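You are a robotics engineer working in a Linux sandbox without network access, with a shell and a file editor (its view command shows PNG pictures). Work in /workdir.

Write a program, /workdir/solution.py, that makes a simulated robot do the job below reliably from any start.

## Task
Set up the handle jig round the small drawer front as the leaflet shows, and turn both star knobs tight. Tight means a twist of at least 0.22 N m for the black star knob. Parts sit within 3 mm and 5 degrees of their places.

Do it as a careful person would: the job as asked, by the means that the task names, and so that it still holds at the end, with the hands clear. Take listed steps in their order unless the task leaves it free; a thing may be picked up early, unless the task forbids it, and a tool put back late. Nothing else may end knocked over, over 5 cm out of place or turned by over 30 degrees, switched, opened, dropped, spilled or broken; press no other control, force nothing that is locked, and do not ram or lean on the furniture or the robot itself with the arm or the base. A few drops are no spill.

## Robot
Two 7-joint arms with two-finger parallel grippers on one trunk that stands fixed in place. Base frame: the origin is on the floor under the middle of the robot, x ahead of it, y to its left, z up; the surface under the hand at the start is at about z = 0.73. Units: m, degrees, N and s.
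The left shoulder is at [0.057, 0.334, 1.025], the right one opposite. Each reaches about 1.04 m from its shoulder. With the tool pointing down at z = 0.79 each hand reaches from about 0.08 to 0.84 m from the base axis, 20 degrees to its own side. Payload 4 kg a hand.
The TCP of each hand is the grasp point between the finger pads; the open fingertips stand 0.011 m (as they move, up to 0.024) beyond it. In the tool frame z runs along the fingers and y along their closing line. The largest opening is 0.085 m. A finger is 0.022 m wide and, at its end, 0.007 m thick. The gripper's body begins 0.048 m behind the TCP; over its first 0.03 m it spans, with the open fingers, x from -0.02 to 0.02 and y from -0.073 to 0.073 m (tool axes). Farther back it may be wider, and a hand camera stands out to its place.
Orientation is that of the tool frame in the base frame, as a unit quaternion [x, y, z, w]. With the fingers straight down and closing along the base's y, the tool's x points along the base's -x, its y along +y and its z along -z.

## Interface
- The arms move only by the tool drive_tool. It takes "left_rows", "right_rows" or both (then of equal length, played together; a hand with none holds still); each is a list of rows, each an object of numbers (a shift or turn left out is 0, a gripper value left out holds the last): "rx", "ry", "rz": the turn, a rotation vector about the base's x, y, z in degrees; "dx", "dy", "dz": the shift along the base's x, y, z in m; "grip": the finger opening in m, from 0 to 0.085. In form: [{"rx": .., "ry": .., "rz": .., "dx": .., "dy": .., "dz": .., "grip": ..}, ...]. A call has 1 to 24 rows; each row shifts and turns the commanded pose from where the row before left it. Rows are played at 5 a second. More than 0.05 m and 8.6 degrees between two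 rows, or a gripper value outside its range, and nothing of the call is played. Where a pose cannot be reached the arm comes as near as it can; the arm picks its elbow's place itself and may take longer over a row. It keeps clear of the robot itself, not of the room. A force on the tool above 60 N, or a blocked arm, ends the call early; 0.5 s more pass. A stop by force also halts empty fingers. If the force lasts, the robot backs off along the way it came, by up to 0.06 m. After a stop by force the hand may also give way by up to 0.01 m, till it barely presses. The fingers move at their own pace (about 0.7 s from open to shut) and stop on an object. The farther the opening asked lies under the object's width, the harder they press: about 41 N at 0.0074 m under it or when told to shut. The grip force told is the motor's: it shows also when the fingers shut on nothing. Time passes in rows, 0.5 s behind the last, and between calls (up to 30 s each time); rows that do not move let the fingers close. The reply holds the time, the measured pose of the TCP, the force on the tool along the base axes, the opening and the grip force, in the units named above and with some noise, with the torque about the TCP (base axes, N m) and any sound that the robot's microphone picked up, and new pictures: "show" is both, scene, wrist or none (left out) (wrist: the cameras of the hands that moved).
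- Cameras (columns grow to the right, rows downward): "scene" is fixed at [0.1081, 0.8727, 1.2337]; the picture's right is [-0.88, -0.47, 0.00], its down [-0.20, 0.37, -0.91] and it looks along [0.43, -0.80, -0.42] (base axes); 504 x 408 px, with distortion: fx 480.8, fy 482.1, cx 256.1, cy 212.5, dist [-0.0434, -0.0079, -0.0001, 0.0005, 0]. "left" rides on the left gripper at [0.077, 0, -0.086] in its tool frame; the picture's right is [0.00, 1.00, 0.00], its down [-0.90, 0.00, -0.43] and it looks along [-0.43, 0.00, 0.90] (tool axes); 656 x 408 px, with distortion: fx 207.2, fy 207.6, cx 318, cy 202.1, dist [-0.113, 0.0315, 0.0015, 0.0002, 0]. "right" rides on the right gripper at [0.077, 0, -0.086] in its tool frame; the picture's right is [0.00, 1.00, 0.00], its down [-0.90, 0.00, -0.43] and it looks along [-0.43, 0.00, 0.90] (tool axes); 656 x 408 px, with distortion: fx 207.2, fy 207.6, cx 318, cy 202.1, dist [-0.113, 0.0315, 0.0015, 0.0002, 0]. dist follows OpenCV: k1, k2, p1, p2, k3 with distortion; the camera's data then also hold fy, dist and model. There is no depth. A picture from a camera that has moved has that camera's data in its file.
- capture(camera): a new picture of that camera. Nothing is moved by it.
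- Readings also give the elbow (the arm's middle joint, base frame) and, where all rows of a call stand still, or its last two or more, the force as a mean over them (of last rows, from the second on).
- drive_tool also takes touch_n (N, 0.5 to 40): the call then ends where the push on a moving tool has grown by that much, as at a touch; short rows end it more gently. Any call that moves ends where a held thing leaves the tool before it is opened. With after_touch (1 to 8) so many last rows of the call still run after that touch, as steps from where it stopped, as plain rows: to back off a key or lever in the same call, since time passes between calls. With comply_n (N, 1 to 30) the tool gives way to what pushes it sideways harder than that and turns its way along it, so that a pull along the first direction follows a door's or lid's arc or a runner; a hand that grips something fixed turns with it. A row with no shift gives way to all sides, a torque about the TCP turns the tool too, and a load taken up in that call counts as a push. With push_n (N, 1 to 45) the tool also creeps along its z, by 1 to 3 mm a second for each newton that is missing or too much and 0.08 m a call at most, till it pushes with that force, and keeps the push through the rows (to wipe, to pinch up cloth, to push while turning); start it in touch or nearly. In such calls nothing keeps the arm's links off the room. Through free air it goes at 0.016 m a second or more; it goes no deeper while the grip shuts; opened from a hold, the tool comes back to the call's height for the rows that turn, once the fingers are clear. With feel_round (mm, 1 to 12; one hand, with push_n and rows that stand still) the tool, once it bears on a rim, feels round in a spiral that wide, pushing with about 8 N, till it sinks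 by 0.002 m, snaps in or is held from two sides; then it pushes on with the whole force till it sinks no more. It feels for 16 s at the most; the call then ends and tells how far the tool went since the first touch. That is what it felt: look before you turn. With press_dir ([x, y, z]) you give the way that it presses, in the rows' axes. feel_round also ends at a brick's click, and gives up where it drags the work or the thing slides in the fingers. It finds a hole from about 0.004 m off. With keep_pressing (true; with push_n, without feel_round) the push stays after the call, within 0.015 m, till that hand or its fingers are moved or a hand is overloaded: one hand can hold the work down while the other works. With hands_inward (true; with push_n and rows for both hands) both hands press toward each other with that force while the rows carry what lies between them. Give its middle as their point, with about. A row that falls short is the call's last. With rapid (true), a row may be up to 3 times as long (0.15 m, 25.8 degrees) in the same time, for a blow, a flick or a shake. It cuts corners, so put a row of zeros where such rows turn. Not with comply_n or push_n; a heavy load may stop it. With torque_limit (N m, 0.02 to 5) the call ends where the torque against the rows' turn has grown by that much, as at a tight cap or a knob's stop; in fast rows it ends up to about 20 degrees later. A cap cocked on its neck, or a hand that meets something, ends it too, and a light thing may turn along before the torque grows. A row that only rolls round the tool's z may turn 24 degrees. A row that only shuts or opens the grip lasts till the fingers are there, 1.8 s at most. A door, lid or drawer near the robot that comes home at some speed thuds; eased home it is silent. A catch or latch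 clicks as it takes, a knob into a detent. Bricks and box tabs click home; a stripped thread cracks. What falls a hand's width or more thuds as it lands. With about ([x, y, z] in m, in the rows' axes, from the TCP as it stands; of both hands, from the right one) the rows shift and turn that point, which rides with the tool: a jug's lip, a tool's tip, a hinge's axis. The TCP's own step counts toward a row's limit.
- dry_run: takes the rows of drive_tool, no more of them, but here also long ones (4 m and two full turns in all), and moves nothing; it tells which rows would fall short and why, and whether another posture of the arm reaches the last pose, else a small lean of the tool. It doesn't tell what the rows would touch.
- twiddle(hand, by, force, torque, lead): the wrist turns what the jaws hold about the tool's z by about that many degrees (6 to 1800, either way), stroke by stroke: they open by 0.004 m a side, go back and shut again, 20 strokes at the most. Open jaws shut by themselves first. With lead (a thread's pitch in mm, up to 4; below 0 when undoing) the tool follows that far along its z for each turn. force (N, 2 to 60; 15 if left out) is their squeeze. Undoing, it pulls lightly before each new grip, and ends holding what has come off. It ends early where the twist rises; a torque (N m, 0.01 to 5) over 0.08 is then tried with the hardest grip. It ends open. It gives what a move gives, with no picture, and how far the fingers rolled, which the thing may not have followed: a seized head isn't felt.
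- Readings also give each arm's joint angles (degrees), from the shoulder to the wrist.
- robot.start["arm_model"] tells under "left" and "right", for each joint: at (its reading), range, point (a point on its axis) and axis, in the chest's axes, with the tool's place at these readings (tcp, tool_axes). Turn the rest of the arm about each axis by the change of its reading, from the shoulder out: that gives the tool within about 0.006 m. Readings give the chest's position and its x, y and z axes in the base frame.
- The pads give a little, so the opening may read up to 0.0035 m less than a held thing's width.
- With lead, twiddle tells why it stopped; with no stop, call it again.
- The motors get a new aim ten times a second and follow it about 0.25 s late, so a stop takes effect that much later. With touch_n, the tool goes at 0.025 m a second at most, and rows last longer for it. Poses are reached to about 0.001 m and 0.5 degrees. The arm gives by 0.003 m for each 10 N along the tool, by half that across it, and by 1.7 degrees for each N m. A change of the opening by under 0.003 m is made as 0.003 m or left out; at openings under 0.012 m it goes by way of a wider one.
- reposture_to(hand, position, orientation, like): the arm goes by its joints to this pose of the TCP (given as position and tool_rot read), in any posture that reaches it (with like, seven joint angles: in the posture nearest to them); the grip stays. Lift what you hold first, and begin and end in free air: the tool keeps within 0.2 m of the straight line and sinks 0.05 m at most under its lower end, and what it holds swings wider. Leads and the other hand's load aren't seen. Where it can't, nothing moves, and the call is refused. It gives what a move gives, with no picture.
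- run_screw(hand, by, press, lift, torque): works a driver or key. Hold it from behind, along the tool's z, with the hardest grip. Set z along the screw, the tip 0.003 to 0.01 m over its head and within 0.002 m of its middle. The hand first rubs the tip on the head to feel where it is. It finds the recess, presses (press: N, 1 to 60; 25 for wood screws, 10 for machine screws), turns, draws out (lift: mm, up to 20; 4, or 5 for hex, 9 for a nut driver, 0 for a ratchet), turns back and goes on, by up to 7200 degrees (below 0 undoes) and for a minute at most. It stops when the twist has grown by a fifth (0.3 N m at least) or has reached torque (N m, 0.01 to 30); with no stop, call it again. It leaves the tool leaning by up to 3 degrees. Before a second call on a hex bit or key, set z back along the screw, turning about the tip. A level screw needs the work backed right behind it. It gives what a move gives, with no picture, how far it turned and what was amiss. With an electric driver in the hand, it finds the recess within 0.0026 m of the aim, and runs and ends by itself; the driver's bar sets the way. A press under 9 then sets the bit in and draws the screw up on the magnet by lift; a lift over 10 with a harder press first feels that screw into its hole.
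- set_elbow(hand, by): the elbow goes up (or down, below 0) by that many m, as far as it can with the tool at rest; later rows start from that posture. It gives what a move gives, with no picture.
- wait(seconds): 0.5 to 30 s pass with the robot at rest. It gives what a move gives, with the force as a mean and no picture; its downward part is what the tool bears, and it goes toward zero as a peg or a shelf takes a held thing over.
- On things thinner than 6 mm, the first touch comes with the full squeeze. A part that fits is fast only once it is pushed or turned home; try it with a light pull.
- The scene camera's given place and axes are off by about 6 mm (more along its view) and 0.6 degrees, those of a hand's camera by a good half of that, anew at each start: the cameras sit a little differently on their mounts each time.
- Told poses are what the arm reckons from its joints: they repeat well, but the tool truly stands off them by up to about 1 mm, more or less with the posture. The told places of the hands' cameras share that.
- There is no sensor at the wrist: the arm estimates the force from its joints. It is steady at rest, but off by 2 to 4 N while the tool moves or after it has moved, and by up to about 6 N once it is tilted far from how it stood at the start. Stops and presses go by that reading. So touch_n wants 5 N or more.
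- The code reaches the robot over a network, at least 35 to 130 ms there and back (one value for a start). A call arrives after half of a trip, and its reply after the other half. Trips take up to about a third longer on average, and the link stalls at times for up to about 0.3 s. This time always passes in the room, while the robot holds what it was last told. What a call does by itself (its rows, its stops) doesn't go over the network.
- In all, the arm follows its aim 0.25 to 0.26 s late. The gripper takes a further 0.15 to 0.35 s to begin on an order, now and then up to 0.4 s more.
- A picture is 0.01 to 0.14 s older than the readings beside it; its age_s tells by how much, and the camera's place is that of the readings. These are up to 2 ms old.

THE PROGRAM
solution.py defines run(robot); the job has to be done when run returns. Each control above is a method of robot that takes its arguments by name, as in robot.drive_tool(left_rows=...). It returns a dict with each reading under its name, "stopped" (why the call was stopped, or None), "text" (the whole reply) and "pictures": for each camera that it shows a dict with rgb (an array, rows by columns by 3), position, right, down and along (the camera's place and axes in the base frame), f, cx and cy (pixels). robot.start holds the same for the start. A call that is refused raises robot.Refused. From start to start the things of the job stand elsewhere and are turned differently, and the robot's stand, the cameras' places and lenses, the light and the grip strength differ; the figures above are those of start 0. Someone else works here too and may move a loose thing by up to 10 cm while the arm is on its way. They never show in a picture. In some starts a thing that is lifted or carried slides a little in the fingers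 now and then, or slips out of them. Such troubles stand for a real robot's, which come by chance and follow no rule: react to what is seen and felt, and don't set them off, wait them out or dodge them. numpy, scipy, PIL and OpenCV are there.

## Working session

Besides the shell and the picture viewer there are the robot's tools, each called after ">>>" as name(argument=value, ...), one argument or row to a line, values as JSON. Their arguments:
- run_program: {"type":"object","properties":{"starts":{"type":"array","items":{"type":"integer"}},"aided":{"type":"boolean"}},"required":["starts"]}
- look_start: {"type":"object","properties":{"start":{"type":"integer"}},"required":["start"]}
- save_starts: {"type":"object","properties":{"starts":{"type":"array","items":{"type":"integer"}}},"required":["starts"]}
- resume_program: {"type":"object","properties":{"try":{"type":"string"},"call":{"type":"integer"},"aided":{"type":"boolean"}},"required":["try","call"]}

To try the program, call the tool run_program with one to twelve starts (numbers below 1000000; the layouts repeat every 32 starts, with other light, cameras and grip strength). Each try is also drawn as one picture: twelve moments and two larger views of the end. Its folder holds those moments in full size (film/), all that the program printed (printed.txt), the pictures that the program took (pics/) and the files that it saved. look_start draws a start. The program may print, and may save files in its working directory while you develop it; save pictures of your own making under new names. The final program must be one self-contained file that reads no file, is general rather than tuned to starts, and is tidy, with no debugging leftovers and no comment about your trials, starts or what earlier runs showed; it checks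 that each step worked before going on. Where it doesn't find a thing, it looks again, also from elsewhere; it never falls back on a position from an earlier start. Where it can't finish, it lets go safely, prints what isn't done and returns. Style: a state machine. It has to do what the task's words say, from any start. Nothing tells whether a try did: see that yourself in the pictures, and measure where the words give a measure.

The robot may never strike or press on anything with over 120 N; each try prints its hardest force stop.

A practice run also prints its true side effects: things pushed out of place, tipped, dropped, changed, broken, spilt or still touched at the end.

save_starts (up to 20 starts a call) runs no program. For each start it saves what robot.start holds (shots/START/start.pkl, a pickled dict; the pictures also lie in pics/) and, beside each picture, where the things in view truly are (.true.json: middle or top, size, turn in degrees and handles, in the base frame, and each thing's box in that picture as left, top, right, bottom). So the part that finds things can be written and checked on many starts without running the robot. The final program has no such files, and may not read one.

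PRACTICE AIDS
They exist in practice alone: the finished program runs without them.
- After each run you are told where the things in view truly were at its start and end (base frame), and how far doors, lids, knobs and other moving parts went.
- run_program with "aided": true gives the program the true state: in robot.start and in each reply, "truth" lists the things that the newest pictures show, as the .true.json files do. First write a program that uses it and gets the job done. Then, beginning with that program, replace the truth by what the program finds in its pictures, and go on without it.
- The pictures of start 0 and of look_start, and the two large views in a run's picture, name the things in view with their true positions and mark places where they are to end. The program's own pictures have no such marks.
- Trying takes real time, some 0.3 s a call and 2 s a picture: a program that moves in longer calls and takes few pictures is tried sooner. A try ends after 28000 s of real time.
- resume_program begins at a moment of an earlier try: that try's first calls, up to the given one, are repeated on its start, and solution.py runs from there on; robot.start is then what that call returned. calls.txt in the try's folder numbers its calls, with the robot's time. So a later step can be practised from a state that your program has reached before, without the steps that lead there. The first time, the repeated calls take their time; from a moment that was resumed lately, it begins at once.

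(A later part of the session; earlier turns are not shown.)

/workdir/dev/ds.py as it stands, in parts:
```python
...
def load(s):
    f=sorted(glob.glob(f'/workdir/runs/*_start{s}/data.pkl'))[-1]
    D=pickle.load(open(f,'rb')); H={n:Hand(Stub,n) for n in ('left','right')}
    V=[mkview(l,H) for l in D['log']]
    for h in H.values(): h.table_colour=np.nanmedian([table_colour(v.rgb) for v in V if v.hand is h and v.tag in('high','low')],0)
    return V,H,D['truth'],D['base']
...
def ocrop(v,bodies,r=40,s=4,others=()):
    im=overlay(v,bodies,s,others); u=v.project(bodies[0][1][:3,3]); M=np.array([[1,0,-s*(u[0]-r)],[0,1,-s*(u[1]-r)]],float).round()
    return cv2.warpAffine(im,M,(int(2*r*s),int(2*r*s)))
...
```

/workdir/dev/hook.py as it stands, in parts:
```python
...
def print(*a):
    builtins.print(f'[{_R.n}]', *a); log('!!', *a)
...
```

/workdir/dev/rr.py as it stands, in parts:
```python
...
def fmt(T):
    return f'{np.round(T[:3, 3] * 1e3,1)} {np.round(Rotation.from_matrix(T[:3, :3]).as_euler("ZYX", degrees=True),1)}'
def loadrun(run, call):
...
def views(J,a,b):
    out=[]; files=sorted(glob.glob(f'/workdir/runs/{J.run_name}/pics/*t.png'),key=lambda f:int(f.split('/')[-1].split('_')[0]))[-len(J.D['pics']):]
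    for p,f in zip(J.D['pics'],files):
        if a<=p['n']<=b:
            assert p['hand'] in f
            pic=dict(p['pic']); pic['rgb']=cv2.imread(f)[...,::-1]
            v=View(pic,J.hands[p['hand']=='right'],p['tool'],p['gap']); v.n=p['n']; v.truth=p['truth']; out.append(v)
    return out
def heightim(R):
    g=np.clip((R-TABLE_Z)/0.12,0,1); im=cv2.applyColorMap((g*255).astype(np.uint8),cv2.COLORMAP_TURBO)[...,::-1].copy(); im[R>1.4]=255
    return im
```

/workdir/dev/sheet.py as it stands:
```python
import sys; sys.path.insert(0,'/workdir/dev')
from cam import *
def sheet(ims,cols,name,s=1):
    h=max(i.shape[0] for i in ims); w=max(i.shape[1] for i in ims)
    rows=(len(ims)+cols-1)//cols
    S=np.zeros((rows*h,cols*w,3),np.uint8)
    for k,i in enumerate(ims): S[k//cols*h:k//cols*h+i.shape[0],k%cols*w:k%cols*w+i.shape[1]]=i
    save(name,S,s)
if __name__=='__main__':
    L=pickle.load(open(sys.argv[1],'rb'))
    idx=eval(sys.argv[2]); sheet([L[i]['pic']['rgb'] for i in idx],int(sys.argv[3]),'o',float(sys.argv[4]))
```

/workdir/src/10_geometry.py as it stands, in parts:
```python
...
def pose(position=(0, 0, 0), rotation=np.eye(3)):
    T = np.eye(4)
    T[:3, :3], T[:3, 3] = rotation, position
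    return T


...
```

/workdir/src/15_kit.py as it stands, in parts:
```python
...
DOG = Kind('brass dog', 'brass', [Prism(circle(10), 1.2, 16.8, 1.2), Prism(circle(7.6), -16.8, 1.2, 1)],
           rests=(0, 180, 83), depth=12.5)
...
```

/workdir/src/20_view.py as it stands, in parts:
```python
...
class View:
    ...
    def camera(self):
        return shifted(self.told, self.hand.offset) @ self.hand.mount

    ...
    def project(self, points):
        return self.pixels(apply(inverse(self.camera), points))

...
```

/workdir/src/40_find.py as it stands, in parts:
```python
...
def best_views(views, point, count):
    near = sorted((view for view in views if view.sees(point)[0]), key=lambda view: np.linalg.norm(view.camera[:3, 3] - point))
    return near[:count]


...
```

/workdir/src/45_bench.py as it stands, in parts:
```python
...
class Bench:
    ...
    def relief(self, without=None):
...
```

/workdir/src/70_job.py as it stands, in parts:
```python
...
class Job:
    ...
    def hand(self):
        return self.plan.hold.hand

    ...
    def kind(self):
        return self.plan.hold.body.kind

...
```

```bash
cd /workdir && cat dev/hook.py dev/rr.py dev/t9.py dev/show.py dev/ed.py dev/seg.sh; ls runs | tail -30
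```

```text
# ======== DEV HOOK ========
import pickle, zlib, base64, time as _time, traceback, builtins
np.set_printoptions(precision=1, suppress=True, linewidth=200)
_KINDS = {k.name: k for k in globals().values() if isinstance(k, Kind)}
_LOG = None
def log(*a):
    builtins.print(*a, file=_LOG, flush=True)
def print(*a):
    builtins.print(f'[{_R.n}]', *a); log('!!', *a)
def fmt(T):
    e = Rotation.from_matrix(T[:3, :3]).as_euler('ZYX', degrees=True)
    return f'{T[:3, 3] * 1e3} {e}'
def rel(a, b):
    return f'{(a[:3, 3] - b[:3, 3]) * 1e3} {Rotation.from_matrix(a[:3, :3] @ b[:3, :3].T).as_rotvec(degrees=True)}'
class Wrap:
    def __init__(s, robot, n=0):
        s.r, s.n, s.start, s.Refused, s.pics, s.truth = robot, n, robot.start, robot.Refused, [], None
    def __getattr__(s, name):
        f = getattr(s.r, name)
        def call(**a):
            try: r = f(**a)
            except Exception as e:
                log('  REFUSED', name, str(e)[:300]); raise
            s.n += 1
            h = a.get('hand') or ('left' if 'left_rows' in a else 'right')
            opts = {k: v for k, v in a.items() if not k.endswith('rows') and k not in ('hand', 'like', 'position', 'orientation')}
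            n = len(a.get(h + '_rows', []))
            T = pose(r[h + '_position'], Rotation.from_quat(r[h + '_tool_rot']).as_matrix())
            extra = [l for l in r['text'].split('\n') if any(w in l for w in ('short', 'sound', 'felt', 'twist', 'rolled', 'left the', 'reach'))]
            log(f'  {s.n} t{r["t"]:.0f} {h[0]} {name if name != "drive_tool" else n} {opts or ""} {T[:3, 3] * 1e3} {tool_angles(T)} F{np.array(r[h + "_contact_force"])} g{r[h + "_finger_gap"] * 1e3:.1f} E{(np.array(r[h + "_elbow"]) * 1e3).astype(int)}', r['stopped'] or '', ' / '.join(extra)[:400])
            if r.get('truth'): s.truth = r['truth']
            for cam, p in (r.get('pictures') or {}).items():
                s.pics.append(dict(n=s.n, hand=cam, tool=pose(r[cam + '_position'], Rotation.from_quat(r[cam + '_tool_rot']).as_matrix()), gap=r[cam + '_finger_gap'], pic={k: v for k, v in p.items() if k != 'rgb'}, truth=r.get('truth')))
            return r
        return call
def dump(J):
    b = J.bench
    d = dict(hands=[(h.mount, h.calibrated, h.table_colour) for h in J.hands], offsets=[h.offset for h in J.hands], surveys=J.surveys, setbacks=J.setbacks)
    if b: d.update(base=b.base.T, seen=[s.seen for s in b.slots], fixtures=[(x.kind.name, x.T) for x in b.fixtures], loose=[(x.kind.name, x.T, x.score) for x in b.loose], ground=b.ground)
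    return zlib.compress(pickle.dumps(d))
def undump(J, z):
    d = pickle.loads(zlib.decompress(z))
    for h, x in zip(J.hands, d['hands']): h.mount, h.calibrated, h.table_colour = x
    for h, x in zip(J.hands, d.get('offsets', [])): h.offset = x; h.aim = h.tool
    J.surveys, J.setbacks = d['surveys'], d['setbacks']
    if 'base' in d:
        b = J.bench = Bench(Body(BASE, d['base'])); b.ground = d['ground']
        for s, x in zip(b.slots, d['seen']): s.seen = x
        b.fixtures = [Body(_KINDS[n], T) for n, T in d['fixtures']]; b.loose = [Body(_KINDS[n], T, sc) for n, T, sc in d['loose']]
def _spy(owner, name, show):
    f = getattr(owner, name) if owner else globals()[name]
    def g(*a, **k):
        r = f(*a, **k)
        try: log('   >', name, show(r, *a, **k))
        except Exception as e: log('   >', name, 'spy failed', e)
        return r
    setattr(owner, name, g) if owner else globals().__setitem__(name, g)
_spy(None, 'fit_held', lambda r, kind, T, *a, **k: f'{kind.name} {r[1]:.2f} moved {rel(r[0], T)} at {fmt(r[0])}')
_spy(Bench, 'refresh', lambda r, b, view, part: f'{r} {part.score:.2f} {fmt(part.T)}')
_spy(Bench, 'locate', lambda r, b, slot, *a: f'{fmt(r)}')
_spy(Bench, 'measure', lambda r, b, kind, local, *a: f'{kind.name} {r[1]:.2f} off {rel(r[0], local)}')
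_spy(None, 'plan_route', lambda r, *a: 'NONE' if r is None else f'{len(r)} z{r[1][2, 3] * 1e3:.0f}')
RESUME = None
STOP = lambda J, name: J.setbacks - _INJ['n'] > 7
_INJ = dict(p=0.0, n=0, at=None, kinds=None, done={}, most=1)
_rng = np.random.default_rng()
_drive, _set = Hand.drive, Job.close_on
def _close_on(J, hold):
    ok = _set(J, hold); name = hold.body.kind.name; _INJ['at'] = None
    if ok and J.held is None and _rng.random() < _INJ['p'] and (not _INJ['kinds'] or name in _INJ['kinds']) and _INJ['done'].get(name, 0) < _INJ['most']:
        _INJ['at'] = int(_rng.integers(2, 20)); _INJ['name'] = name
    return ok
def _drive2(hand, way, grip=None, **o):
    J = _INJ['J']
    if _INJ['at'] is not None and J.held is not None and hand is J.hand and grip is None and 'show' not in o and _INJ['state'] in ('grasp', 'carry'):
        if _INJ['at'] < len(way) or (_INJ['state'] == 'carry' and len(way) < 24 and _rng.random() < 0.7):
            k = _INJ['at'] if _INJ['at'] < len(way) else int(_rng.integers(0, len(way))); _INJ['at'] = None; _INJ['n'] += 1
            _INJ['done'][_INJ['name']] = _INJ['done'].get(_INJ['name'], 0) + 1
            k = max(k - 2, 0)
            if k: _drive(hand, way[:k], **o)
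            _drive(hand, way[k:k + 4], grip=min(hand.gap + 0.012, 0.085)); log('!! INJECTED', _INJ['name'], hand.tool[:3, 3] * 1e3)
            _drive(hand, [shifted(hand.aim, 0.03 * UP)] * 2); _drive(hand, [hand.aim] * 2, grip=0.0)
            return False
        _INJ['at'] -= len(way)
    return _drive(hand, way, grip, **o)
Hand.drive, Job.close_on = _drive2, _close_on
def run(robot):
    global _LOG, _R
    _LOG = open('log.txt', 'w'); _R = Wrap(robot, RESUME[0] if RESUME else 0)
    J = Job(_R); _INJ['J'] = J; state = J.wake; states = {}; t0 = _time.time()
    if RESUME:
        undump(J, base64.b85decode(RESUME[2])); state = getattr(J, RESUME[1])
    try:
        while state:
            name = _INJ['state'] = state.__name__
            if name in ('choose', 'tighten', 'survey', 'inspect'): states[_R.n, name] = dump(J)
            log(f'== {name} @{_R.n} {_time.time() - t0:.0f}s')
            if STOP and STOP(J, name): break
            state = J.step(state)
            if name == 'survey' and J.bench:
                for x in [J.bench.base] + J.bench.fixtures + J.bench.loose: log('    ', x.kind.name, f'{x.score:.2f}', fmt(x.T))
            if name in ('choose', 'approach') and J.plan:
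                p = J.plan
                while p:
                    h = p.hold; log(f'   plan {h.hand.name} {h.body.kind.name} cost {p.cost:.2f} pick {h.pick[:3, 3] * 1e3} {tool_angles(h.pick)} open {h.width * 1e3:.0f}/{h.opening * 1e3:.0f} goal {fmt(p.goal)} slot {p.slot is not None} drop {p.drop * 1e3:.1f}'); p = p.then
    except Exception:
        builtins.print(traceback.format_exc()[-1500:]); log(traceback.format_exc())
    builtins.print(f'{_R.n} calls, {len(_R.pics)} pics, {_time.time() - t0:.0f}s')
    pickle.dump(dict(states=states, pics=_R.pics), open('dev.pkl', 'wb'))
exec(open('/workdir/dev/ds.py').read())
import zlib
_KINDS = {k.name: k for k in list(globals().values()) if isinstance(k, Kind)}
def fmt(T):
    return f'{np.round(T[:3, 3] * 1e3,1)} {np.round(Rotation.from_matrix(T[:3, :3]).as_euler("ZYX", degrees=True),1)}'
def loadrun(run, call):
    D=pickle.load(open(f'/workdir/runs/{run}/dev.pkl','rb')); k=[k for k in D['states'] if k[0]<=call][-1]
    d=pickle.loads(zlib.decompress(D['states'][k])); J=Job(Stub); J.D=D; J.run_name=run
    for h, x in zip(J.hands, d['hands']): h.mount, h.calibrated, h.table_colour = x
    for h, x in zip(J.hands, d.get('offsets', [])): h.offset = x
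    if 'base' in d:
        b = J.bench = Bench(Body(BASE, d['base'])); b.ground = d['ground']
        for s, x in zip(b.slots, d['seen']): s.seen = x
        b.fixtures = [Body(_KINDS[n], T) for n, T in d['fixtures']]; b.loose = [Body(_KINDS[n], T, sc) for n, T, sc in d['loose']]
    return J
def views(J,a,b):
    out=[]; files=sorted(glob.glob(f'/workdir/runs/{J.run_name}/pics/*t.png'),key=lambda f:int(f.split('/')[-1].split('_')[0]))[-len(J.D['pics']):]
    for p,f in zip(J.D['pics'],files):
        if a<=p['n']<=b:
            assert p['hand'] in f
            pic=dict(p['pic']); pic['rgb']=cv2.imread(f)[...,::-1]
            v=View(pic,J.hands[p['hand']=='right'],p['tool'],p['gap']); v.n=p['n']; v.truth=p['truth']; out.append(v)
    return out
def heightim(R):
    g=np.clip((R-TABLE_Z)/0.12,0,1); im=cv2.applyColorMap((g*255).astype(np.uint8),cv2.COLORMAP_TURBO)[...,::-1].copy(); im[R>1.4]=255
    return im
exec(open('/workdir/dev/rr.py').read())
def resurvey(run,a,show=True):
    J=loadrun(run,a); end=[k[0] for k in J.D['states'] if k[0]>a and k[1]=='choose'][0]; J=loadrun(run,end); V=views(J,a,end)
    t=time.time(); J.bench.survey(V); dt=time.time()-t
    truth={}
    for v in V:
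        for x in v.truth or []: truth[x['name'],tuple(x['centre'])]=x
    rep=[]
    for b in J.bench.loose:
        c=[x for x in truth.values() if KINDS.get(x['name']) is b.kind]; x=min(c,key=lambda x:np.linalg.norm(x['centre']-b.position))
        e=(b.position-x['centre'])*1e3; tilt=angle_between(b.T[:3,2],UP)
        if np.linalg.norm(e)>2.5 or b.score<SURE or x['tilt']>3 or abs(tilt-x['tilt'])>3: rep.append(f'{b.kind.name} {b.score:.2f} err {e.round(1)} tilt {tilt:.0f}/{x["tilt"]}')
    print(run,a,f'{dt:.0f}s','missing',[k.name for k in KINDS.values() if J.bench.missing(k)],[f.kind.name[-5:] for f in J.bench.fixtures],rep)
    return J,V
if __name__=='__main__' and len(sys.argv)>1:
    for run,a in eval(sys.argv[1]): resurvey(run,a)
# show.py RUN SURVEY_CALL KIND [x y z] : the found bodies of a kind in the best views of that survey
exec(open('/workdir/dev/rr.py').read())
def show(run,a,name,point=None,n=6,r=None):
    J=loadrun(run,a); end=[k[0] for k in J.D['states'] if k[0]>a and k[1]=='choose'][0]; J=loadrun(run,end); V=views(J,a,end); kind=_KINDS[name]
    truth={(x['name'],tuple(x['centre'])):x for v in V for x in v.truth or []}
    for x in truth.values():
        if KINDS.get(x['name']) is kind: print('  true',x['centre'],'yaw',x['yaw'],'tilt',x['tilt'])
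    B=[b for b in J.bench.loose if b.kind is kind]
    for b in B: print('  est',round(b.score,2),fmt(b.T),'tilt',angle_between(b.T[:3,2],UP).round())
    if point is not None: B=sorted(B,key=lambda b:np.linalg.norm(b.position[:2]-point[:2]))[:1] or [Body(kind,pose(point))]
    r=r or (100 if kind.long else 33)
    return [ocrop(v,[(kind,b.T)],r,100/r,J.bench.bodies(b)) for b in B[:1] for v in best_views(V,b.position,n)]
if __name__=='__main__' and len(sys.argv)>1:
    ims=[]
    for a in eval(sys.argv[1]): print(a); ims+=show(*a)
    sheet(ims,6,'o')
def sub(path, old, new):
    path='/workdir/'+path; s=open(path).read(); assert s.count(old)==1,(path,old,s.count(old)); open(path,'w').write(s.replace(old,new))
def between(path,a,b,new):
    path='/workdir/'+path; s=open(path).read(); i=s.index(a); j=s.index(b,i) if b else len(s); open(path,'w').write(s[:i]+new+s[j:])
G,K,V,T,F,B,H,P,J=['src/'+n+'.py' for n in '10_geometry 15_kit 20_view 30_fit 40_find 45_bench 50_hand 60_plan 70_job'.split()]
#!/bin/bash
# seg.sh RUN FROM TO [width]
awk -v a=$2 -v b=$3 '/^  [0-9]+ t/{n=$1} n>=a && n<=b' /workdir/runs/$1/log.txt | sed -e 's/stopped in row \([0-9]*\) ([a-z]* hand): the force on the tool changed.*/TOUCH r\1/' -e "s/{'show': 'wrist'}/LOOK/" -e 's/ E\[[^]]*\]//' -e 's/  */ /g' | cut -c1-${4:-200}
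011_start11
011_start12
011_start14
011_start18
011_start19
011_start2
011_start20
011_start27
011_start31
011_start4
011_start5
012_start1
013_start1
014_start1
014_start2
014_start4
015_start4
016_start1
017_start3
017_start5
017_start6
017_start7
017_start8
017_start9
018_start10
018_start13
018_start15
018_start16
018_start17
018_start19
```

```bash
cd /workdir && cat dev/ds.py; grep -n "== survey" runs/018_start16/log.txt | head; cat > /tmp/a.py <<'E'
exec(open('/workdir/dev/rr.py').read())
J=loadrun('018_start16',100); print([k for k in J.D['states']][:8])
end=[k[0] for k in J.D['states'] if k[1]=='choose'][0]
J=loadrun('018_start16',end); V=views(J,0,end); print(len(V))
truth={(x['name'],tuple(x['centre'])):x for v in V for x in v.truth or []}
for x in truth.values(): print(x['name'],x['centre'],x['yaw'],x['tilt'])
for b in J.bench.loose: print(b.kind.name,round(b.score,2),fmt(b.T))
P=np.array([0.898,0.333,0.747])
bv=best_views(V,P,12)
for v in bv: print(v.n,v.hand.name,np.round(v.camera[:3,3],2),round(np.linalg.norm(v.camera[:3,3]-P),3),v.project(P[None]).round())
sheet([ocrop(v,[(DOG,pose(P))],33,3,[]) for v in bv],6,'o')
E
python /tmp/a.py
```

```text
import sys,glob,pickle,os,time
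sys.path.insert(0,'/workdir/dev')
for f in sorted(glob.glob('/workdir/src/[0-9]*.py')): exec(compile(open(f).read(),f,'exec'))
from cam import save
from sheet import sheet
np.set_printoptions(precision=4,suppress=True,linewidth=200)
class Stub:
    start={'left_position':[0,0,0],'left_tool_rot':[0,1,0,0],'right_position':[0,0,0],'right_tool_rot':[0,1,0,0],'left_finger_gap':.085,'right_finger_gap':.085}
def mkview(l,H):
    p=dict(l['pic']); p['rgb']=cv2.imdecode(p['rgb'],1)
    v=View(p,H[l['hand']],l['tool'],l['gap']); v.tag=l['tag']; v.truth=l['truth']; return v
def load(s):
    f=sorted(glob.glob(f'/workdir/runs/*_start{s}/data.pkl'))[-1]
    D=pickle.load(open(f,'rb')); H={n:Hand(Stub,n) for n in ('left','right')}
    V=[mkview(l,H) for l in D['log']]
    for h in H.values(): h.table_colour=np.nanmedian([table_colour(v.rgb) for v in V if v.hand is h and v.tag in('high','low')],0)
    return V,H,D['truth'],D['base']
STARTS=sorted({int(f.split('start')[1].split('/')[0]) for f in glob.glob('/workdir/runs/*/data.pkl')})
def crop(v,P,r=40,s=4):
    u=v.project(np.array(P,float)); M=np.array([[s,0,-s*(u[0]-r)],[0,s,-s*(u[1]-r)]],float)
    return cv2.warpAffine(v.rgb,M,(2*r*s,2*r*s),flags=cv2.INTER_CUBIC)

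def overlay(v,bodies,s=1,others=(),found=True):
    im=cv2.resize(v.rgb,None,fx=s,fy=s,interpolation=cv2.INTER_CUBIC)
    for k,T in bodies:
        t=Trace(k,T,v,2,others)
        for u,o,w,m in zip(v.project(t.points),t.outline,t.weight,t.miss):
            cv2.circle(im,tuple(np.round((u+.5)*s-.5).astype(int)),1,((0,255,0) if o else (0,255,255)) if w>.25 and abs(m)<1 else (255,0,255),-1)
    return im
def ocrop(v,bodies,r=40,s=4,others=()):
    im=overlay(v,bodies,s,others); u=v.project(bodies[0][1][:3,3]); M=np.array([[1,0,-s*(u[0]-r)],[0,1,-s*(u[1]-r)]],float).round()
    return cv2.warpAffine(im,M,(int(2*r*s),int(2*r*s)))
PAL=dict(table=(0,90,0),brass=(255,255,0),silver=(255,255,255),black=(0,0,255),brown=(140,60,0),wood=(0,200,200),red=(255,0,0))
def matim(v):
    S=np.stack([v.material[k] for k in PAL],-1); return (np.array(list(PAL.values()))[S.argmax(-1)]*(S.max(-1)/255.*(.3+.7*(v.clear>0)))[...,None]).astype(np.uint8)
KINDS={'brass dog':DOG,'silver drill bush':SILVER_BUSH,'black drill bush':BLACK_BUSH,'small drawer front':FRONT,'dowelled fence':FENCE,'red guide bar':BAR,'spacer block':SPACER,'thick washer':WASHER,'black star knob':KNOB}
def loadc(s):
    V,H,T,B=load(s); M=pickle.load(open('/workdir/dev/mounts.pkl','rb'))
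    for h in H.values(): h.mount,h.base=M[s,h.name]; h.calibrated=True
    return V,H,T,B
ALL={k.name:k for k in (BASE,RACK,STAND,BAR,FRONT,FENCE,KNOB,SPACER,DOG,WASHER,SILVER_BUSH,BLACK_BUSH)}
def loadbench(s):
    g,bs=pickle.load(open(f'/workdir/dev/bench{s}.pkl','rb')); bs=[Body(ALL[n],settled(ALL[n],T)) for n,T in bs]
    b=Bench(bs[0]); b.ground=g; b.fixtures=[x for x in bs[1:] if x.kind in(RACK,STAND)]; b.loose=[x for x in bs[1:] if x.kind not in(RACK,STAND)]; return b
4:== survey @2 2s
161:== survey @110 168s
307:== survey @217 289s
520:== survey @360 429s
630:== survey @449 507s
[(2, 'survey'), (89, 'choose'), (106, 'choose'), (110, 'survey'), (201, 'choose'), (217, 'survey'), (307, 'choose'), (327, 'choose')]
39
brass dog [0.898, 0.333, 0.747] 174.0 0
brass dog [0.487, 0.291, 0.747] -67.0 0
brass dog [0.587, 0.423, 0.747] -122.0 0
brass dog [0.812, 0.407, 0.747] -82.0 0
silver drill bush [0.494, 0.246, 0.741] -112.0 0
silver drill bush [0.455, 0.208, 0.741] -17.0 0
black drill bush [0.76, 0.413, 0.741] 43.0 0
small drawer front [0.524, -0.193, 0.739] -91.0 0
dowelled fence [0.41, -0.083, 0.746] -119.0 0
red guide bar [0.712, 0.093, 0.746] 95.0 0
spacer block [0.497, 0.015, 0.739] -87.0 0
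thick washer [0.735, 0.355, 0.766] -90.0 0
spacer block [0.71, -0.323, 0.739] 34.0 0
thick washer [0.735, 0.295, 0.766] -90.0 0
black star knob [0.669, -0.135, 0.74] 56.0 0
black star knob [0.761, -0.244, 0.74] 109.0 0
guide bar 0.74 [712.5  94.5 746.6] [ 4.5 -0.   0. ]
drawer front 0.74 [ 523.9 -192.1  739. ] [179.  -0.  -0.]
fence 0.71 [409.5 -82.6 745.5] [151.  -0.  -0.]
star knob 0.83 [ 760.6 -243.3  740.5] [0.4 0.  0. ]
star knob 0.82 [ 669.1 -134.4  740.5] [19.6  0.   0. ]
spacer block 0.76 [ 709.7 -322.4  739.5] [33.7  0.  -0. ]
spacer block 0.73 [497.2  15.7 739.5] [ 3. -0. -0.]
brass dog 0.77 [586.4 423.7 746.8] [-4.6 -0.   0. ]
brass dog 0.7 [812.2 407.4 746.8] [-1. -0.  0.]
brass dog 0.64 [487.3 291.6 746.8] [-0. -0. -0.]
washer 0.82 [734.9 295.9 766.5] [ 0.1 -0.   0. ]
washer 0.81 [734.6 355.9 766.4] [ 0. -0.  0.]
silver bush 0.89 [454.8 208.8 741.5] [-0.  0. -0.]
silver bush 0.86 [493.9 246.9 741.5] [0. 0. 0.]
black bush 0.72 [759.8 413.8 741.5] [-3. -0. -0.]
brass dog 0.48 [709.1 482.5 763.5] [-130.3   35.3  161.6]
20 left [0.68 0.32 1.  ] 0.335 [[140. 118.]]
18 left [0.67 0.17 1.  ] 0.376 [[166. 224.]]
63 left [0.58 0.08 0.97] 0.464 [[ 73. 254.]]
71 left [0.55 0.09 0.97] 0.48 [[295. 351.]]
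69 left [0.55 0.   0.94] 0.514 [[180. 258.]]
4 left [0.38 0.28 1.1 ] 0.629 [[ 25. 141.]]
6 left [0.53 0.05 1.18] 0.637 [[129. 174.]]
14 left [0.4  0.02 1.  ] 0.638 [[ 56. 289.]]
```

View /workdir/v/o.png

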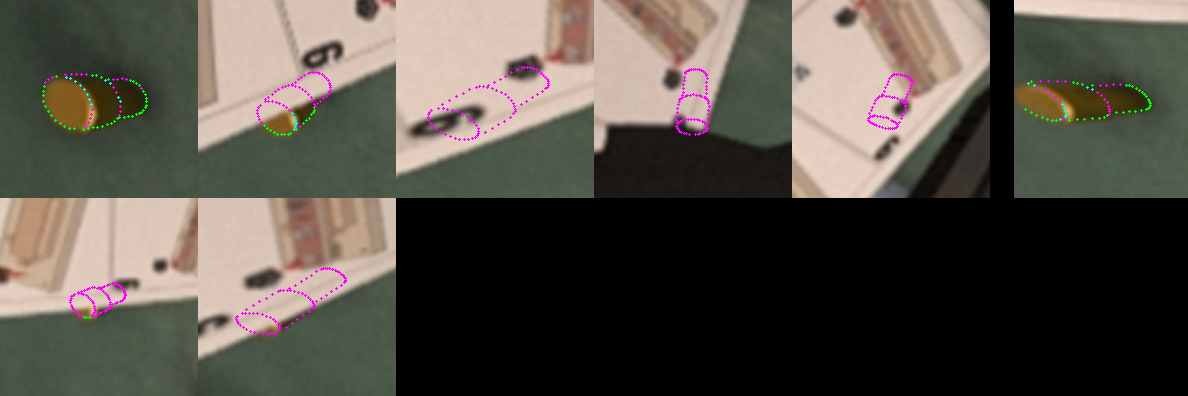

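```bash
cd /workdir && ls shots/16 shots/16/pics; cat > /tmp/a.py <<'E'
import json,glob,numpy as np
rows=[]
for s in range(32):
    T={}
    for f in glob.glob(f'/workdir/shots/{s}/pics/*.true.json'):
        d=json.load(open(f))
        for x in (d if isinstance(d,list) else d.get('things',[])):
            T[x['name'],tuple(x.get('centre',x.get('middle',[0,0,0])))]=x
    names=set(k[0] for k in T)
    if s==0: print(names); print(list(T.values())[0])
    P=np.array([k[1] for k in T if k[0] in ('brass dog','silver drill bush','black drill bush','spacer block','thick washer','black star knob')])
    print(s,len(P),P[:,0].min(),P[:,0].max(),P[:,1].min(),P[:,1].max(),[ (k[0],k[1]) for k in T if k[1][0]>0.84 and 'dog' in k[0] or k[1][0]>0.84 and 'bush' in k[0] or k[1][0]>0.84 and 'knob' in k[0] or k[1][0]>0.84 and 'spacer' in k[0]])
E
python /tmp/a.py
```

```text
shots/16:
pics
start.pkl

shots/16/pics:
000_left.json
000_left.png
000_left.true.json
000_right.json
000_right.png
000_right.true.json
000_scene.json
000_scene.png
000_scene.true.json
{'small drawer front', 'black star knob', 'brass dog', 'thick washer', 'dowelled fence', 'silver drill bush', 'red guide bar', 'black drill bush', 'spacer block'}
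{'name': 'brass dog', 'centre': [0.433, 0.217, 0.747], 'size': [0.02, 0.02, 0.034], 'yaw': 97.0, 'tilt': 0, 'foot_top_z': [0.73, 0.763], 'box': [274, 127, 287, 141]}
0 13 0.355 0.806 -0.317 0.406 []
1 13 0.391 0.798 -0.338 0.398 []
2 13 0.388 0.817 -0.313 0.366 []
3 13 0.45 0.761 -0.231 0.43 []
4 13 0.325 0.835 -0.356 0.305 []
5 13 0.412 0.735 -0.375 0.434 []
6 13 0.398 0.824 -0.402 0.33 []
7 13 0.339 0.829 -0.361 0.332 []
8 13 0.388 0.833 -0.439 0.317 []
9 13 0.386 0.867 -0.384 0.318 [('brass dog', (0.867, 0.233, 0.747))]
10 13 0.437 0.88 -0.265 0.457 [('brass dog', (0.88, 0.305, 0.747))]
11 13 0.312 0.74 -0.368 0.416 []
12 13 0.442 0.735 -0.383 0.334 []
13 13 0.376 0.786 -0.229 0.447 []
14 13 0.386 0.847 -0.217 0.432 [('silver drill bush', (0.847, 0.403, 0.741))]
15 13 0.443 0.8 -0.361 0.313 []
16 13 0.455 0.898 -0.323 0.423 [('brass dog', (0.898, 0.333, 0.747))]
17 13 0.344 0.786 -0.226 0.421 []
18 13 0.485 0.874 -0.355 0.381 [('black drill bush', (0.874, 0.277, 0.741))]
19 13 0.408 0.869 -0.288 0.355 [('spacer block', (0.869, -0.281, 0.739))]
20 13 0.397 0.906 -0.34 0.353 [('brass dog', (0.906, 0.306, 0.747))]
21 13 0.428 0.841 -0.399 0.276 [('spacer block', (0.841, -0.399, 0.739))]
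22 13 0.345 0.895 -0.283 0.379 [('brass dog', (0.895, 0.337, 0.747))]
23 13 0.478 0.795 -0.401 0.387 []
24 13 0.408 0.835 -0.335 0.322 []
25 13 0.34 0.748 -0.247 0.352 []
26 13 0.433 0.804 -0.335 0.42 []
27 13 0.421 0.886 -0.342 0.437 [('brass dog', (0.886, 0.301, 0.747))]
28 13 0.407 0.846 -0.371 0.345 [('black star knob', (0.846, -0.327, 0.74))]
29 13 0.351 0.795 -0.269 0.403 []
30 13 0.457 0.787 -0.347 0.431 []
31 13 0.416 0.881 -0.355 0.33 [('spacer block', (0.881, -0.297, 0.739))]
```

```bash
cd /workdir && cat > /tmp/a.py <<'E'
exec(open('/workdir/dev/rr.py').read())
J=loadrun('018_start16',89); V=views(J,0,89)
v=[v for v in V if v.n in (8,20,22,24)]
a=cv2.imread('/workdir/shots/16/pics/000_scene.png')[...,::-1]
im=np.vstack([np.hstack([v[0].rgb,v[1].rgb]),np.hstack([v[2].rgb,v[3].rgb])])
h=heightim(J.bench.relief().maps[0][::2,::2])[::-1,::-1]
low=np.zeros((440,1312,3),np.uint8); low[:408,:504]=a; low[:440,520:1200]=h
cv2.imwrite('v/o.png',np.vstack([im,low])[...,::-1])
for v in V: print(v.n,v.hand.name,v.camera[:3,3].round(2))
E
python /tmp/a.py
```

```text
4 left [0.38 0.28 1.1 ]
6 left [0.53 0.05 1.18]
8 left [0.66 0.33 1.18]
10 left [0.4  0.32 1.  ]
12 left [0.4  0.17 1.  ]
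14 left [0.4  0.02 1.  ]
16 left [0.66 0.02 1.  ]
18 left [0.67 0.17 1.  ]
20 left [0.68 0.32 1.  ]
22 left [0.76 0.34 1.  ]
24 left [0.58 0.25 1.  ]
26 left [0.41 0.25 1.  ]
29 right [ 0.38 -0.28  1.11]
31 right [ 0.53 -0.05  1.19]
33 right [ 0.66 -0.33  1.19]
35 right [ 0.4  -0.32  1.01]
37 right [ 0.4  -0.17  1.01]
39 right [ 0.4  -0.02  1.01]
41 right [ 0.66 -0.02  1.01]
43 right [ 0.67 -0.17  1.01]
45 right [ 0.68 -0.32  1.01]
47 right [ 0.76 -0.34  1.01]
49 right [ 0.58 -0.25  1.01]
51 right [ 0.41 -0.25  1.01]
55 left [0.56 0.14 0.97]
57 left [0.54 0.06 0.98]
59 left [0.6  0.12 0.97]
61 left [0.57 0.11 0.97]
63 left [0.58 0.08 0.97]
66 left [0.58 0.17 0.98]
69 left [0.55 0.   0.94]
71 left [0.55 0.09 0.97]
75 right [ 0.56 -0.02  0.98]
77 right [ 0.6  -0.    0.97]
79 right [0.57 0.01 0.98]
81 right [0.58 0.04 0.98]
83 right [ 0.58 -0.05  0.98]
86 right [0.55 0.12 0.95]
88 right [0.54 0.03 0.97]
```

View /workdir/v/o.png

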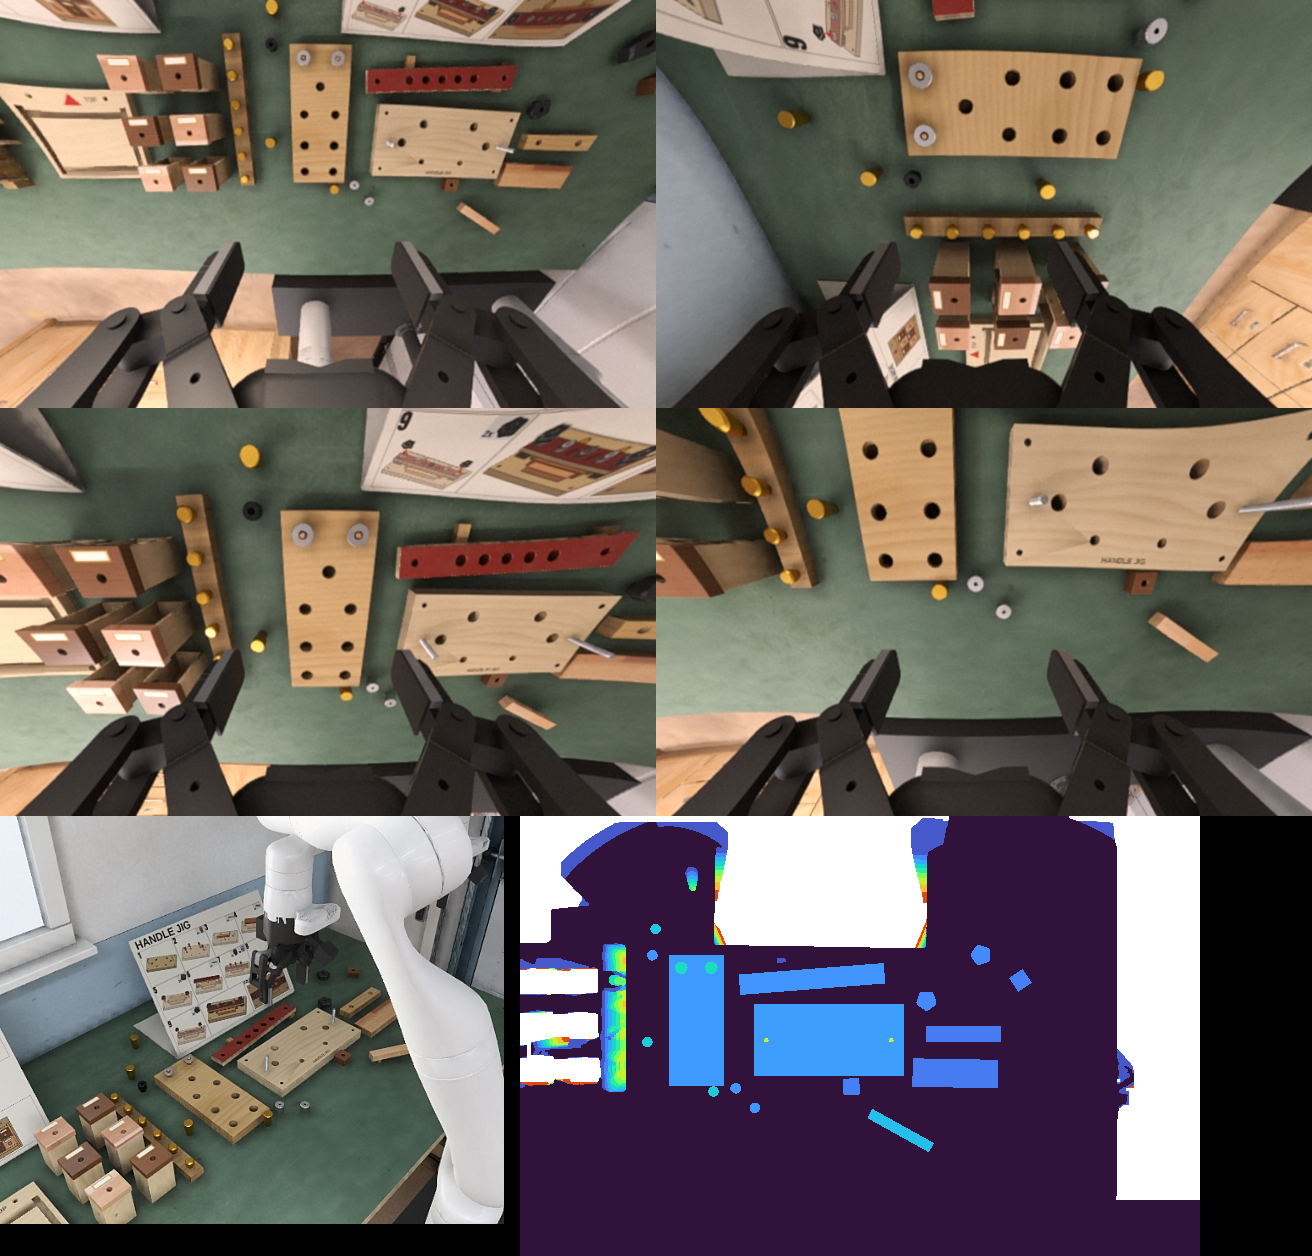

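```bash
cd /workdir && dev/seg.sh 018_start15 979 1000 220; grep -n "did not close\|INJECTED washer" runs/018_start15/log.txt; grep -n "plan .* washer" runs/018_start15/log.txt | cut -c1-200
```

```text
 979 t1769 l 1 LOOK [542.9 103.9 872.9] [-0.2 -0.1 67.8] F[ 0.8 -1.6 0.6] g30.8 
 > measure washer 0.80 off [ 0.1 -0.8 1.1] [ 0.5 -0.9 0. ]
== choose @979 909s
 plan left washer cost 4.87 pick [705.5 153.4 756. ] [-7.5 -0.4 93.1] open 24/40 goal [ 589.4 -165.1 787.4] [-56.6 -0. 0.1] slot True drop 0.5
== approach @979 910s
 > plan_route 3 z801
 980 t1771 l 5 [705.3 153.9 799.8] [-7.5 -0.1 93.2] F[ 0.4 -1.2 -1.1] g30.8 
 981 t1772 l 2 [705.3 153.8 799.9] [-7.5 -0.1 93.2] F[ 0.1 -1.3 -1.2] g40.7 
 982 t1773 l 1 LOOK [705.3 153.8 800. ] [-7.5 -0.1 93.2] F[ 0. -1.2 -1.3] g40.7 
 > refresh True 0.71 [705.5 157.3 732. ] [ 0. -0. 0.]
 plan left washer cost 4.22 pick [705.4 153.5 756. ] [-7.5 0. 89.6] open 24/40 goal [ 589.4 -165.1 787.4] [123.4 0. -0.1] slot True drop 0.5
== grasp @982 912s
 > plan_route 3 z801
 983 t1774 l 1 [705.4 153.6 800.6] [-7.5 0.3 89.6] F[ 0.7 -1. 0.2] g40.7 
 984 t1778 l 12 {'touch_n': 7.0} [705.7 153.7 755.9] [-7.6 0.4 89.6] F[ 0.5 -1.4 -1. ] g40.5 
 985 t1779 l 2 [706.4 153.5 758. ] [-7.5 -0.1 89.6] F[ 0.6 -0.1 2. ] g0.0 
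 986 t1781 l 2 [705.5 153.5 756.2] [-7.5 -0.1 89.6] F[ 1.6 -0.5 0.1] g40.0 
 987 t1782 l 2 [704.9 153.1 801.3] [-7.5 0. 89.6] F[ 0.5 -1.8 -1.2] g40.0 
!! The fingers did not close on the washer.
== survey @987 915s
 > plan_route 3 z1020
 988 t1784 l 12 [ 379.4 360. 1019.8] [-0.3 -0.3 89.8] F[ 1.2 -0.8 0.2] g40.0 
 989 t1786 l 2 [ 379.8 359.4 1019.2] [-0.2 -0. 90. ] F[ 0.4 -0.6 -0.6] g85.1 
 990 t1788 l 4 [ 339.8 400.2 1019.3] [ 0. 0.3 115.2] F[-0.5 -0.4 -0.1] g85.1 
 991 t1788 l 1 LOOK [ 339.6 400. 1019.2] [ -0.1 0.1 115.2] F[-0.9 -0.5 -0.2] g85.1 
 992 t1791 l 7 [ 460.3 180.7 1099.6] [ 0.1 0.2 134.8] F[-0.4 -1.9 1. ] g85.1 
 993 t1792 l 1 LOOK [ 460.6 180. 1099.8] [ 0. 0.1 134.8] F[-0.4 -2.1 0.9] g85.1 
 994 t1795 l 11 [ 540.6 389.3 1099.7] [ -0.2 -0. -154.9] F[-0.4 -1.5 -0.1] g85.1 
 995 t1796 l 1 LOOK [ 540.3 390.1 1100.2] [ -0.1 -0. -154.9] F[ 0.3 -0.7 0. ] g85.1 
 996 t1799 l 13 [360.3 400.4 919.9] [ -0.3 -0.1 114.8] F[ 0.7 -1.9 -0.7] g85.1 
 997 t1800 l 1 LOOK [360.7 400.5 920.2] [ -0.3 0. 114.9] F[ 1. -1.9 -0.7] g85.1 
 998 t1801 l 3 [359.7 309.7 920.3] [ 0.2 0. 115. ] F[0.8 0.4 0.1] g85.1 
 999 t1802 l 1 LOOK [359.7 309.9 920.4] [ -0. 0.2 115. ] F[0.8 0.3 0.1] g85.1 
 1000 t1803 l 4 [359.7 159.8 920.7] [ 0.1 0.1 115. ] F[ 0.7 -0.9 -0.6] g85.1 
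1289:!! INJECTED washer [651.8 132.7 824.4]
1450:!! The fingers did not close on the washer.
1566:!! The fingers did not close on the washer.
1682:!! The fingers did not close on the washer.
1270:   plan left washer cost 0.53 pick [734.8 195.1 787.2] [  0.   -0.  130.3] open 24/40 goal [590.   85.2 787.4] [-57.5   0.    0.1] slot True drop 2.2
1277:   plan left washer cost 0.51 pick [734.5 194.8 787.2] [  0.   -0.  135.3] open 24/40 goal [590.   85.2 787.4] [122.5   0.   -0.1] slot True drop 2.2
1400:   plan left washer cost 0.56 pick [734.5 255.  787.5] [ 0.  -0.  80.6] open 24/40 goal [589.8  84.9 787.5] [67.8 -0.  -0.1] slot True drop 2.4
1407:   plan left washer cost 0.55 pick [734.4 254.8 787.5] [ 0.  -0.  79.9] open 24/40 goal [589.8  84.9 787.5] [67.8 -0.  -0.1] slot True drop 2.4
1435:   plan left washer cost 4.87 pick [705.5 153.4 756. ] [-7.5 -0.4 93.1] open 24/40 goal [ 589.4 -165.1  787.4] [-56.6  -0.    0.1] slot True drop 0.5
1442:   plan left washer cost 4.22 pick [705.4 153.5 756. ] [-7.5  0.  89.6] open 24/40 goal [ 589.4 -165.1  787.4] [123.4   0.   -0.1] slot True drop 0.5
1551:   plan left washer cost 6.89 pick [701.3 153.1 756. ] [-7.5 -0.4 93.4] open 24/40 goal [ 589.8 -165.1  787.3] [-65.9   0.    0.1] slot True drop 0.5
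1558:   plan left washer cost 6.85 pick [700.9 153.2 756. ] [-7.5 -0.5 93.9] open 24/40 goal [ 589.8 -165.1  787.3] [114.1   0.   -0.1] slot True drop 0.5
1667:   plan left washer cost 8.88 pick [697.8 153.  756. ] [-7.5 -0.6 95. ] open 24/40 goal [ 589.7 -165.1  787.3] [-59.3   0.    0.1] slot True drop 0.5
1674:   plan left washer cost 8.21 pick [697.5 153.  756. ] [-7.5 -0.1 91. ] open 24/40 goal [ 589.7 -165.1  787.3] [-59.3   0.    0.1] slot True drop 0.5
1782:   plan left washer cost 10.24 pick [693.4 152.9 756. ] [-7.5 -0.1 90.4] open 24/40 goal [ 589.8 -165.1  787.4] [127.    0.   -0.1] slot True drop 0.5
1789:   plan left washer cost 10.86 pick [693.3 153.5 756. ] [-7.5 -0.5 93.4] open 24/40 goal [ 589.8 -165.1  787.4] [127.    0.   -0.1] slot True drop 0.5
```

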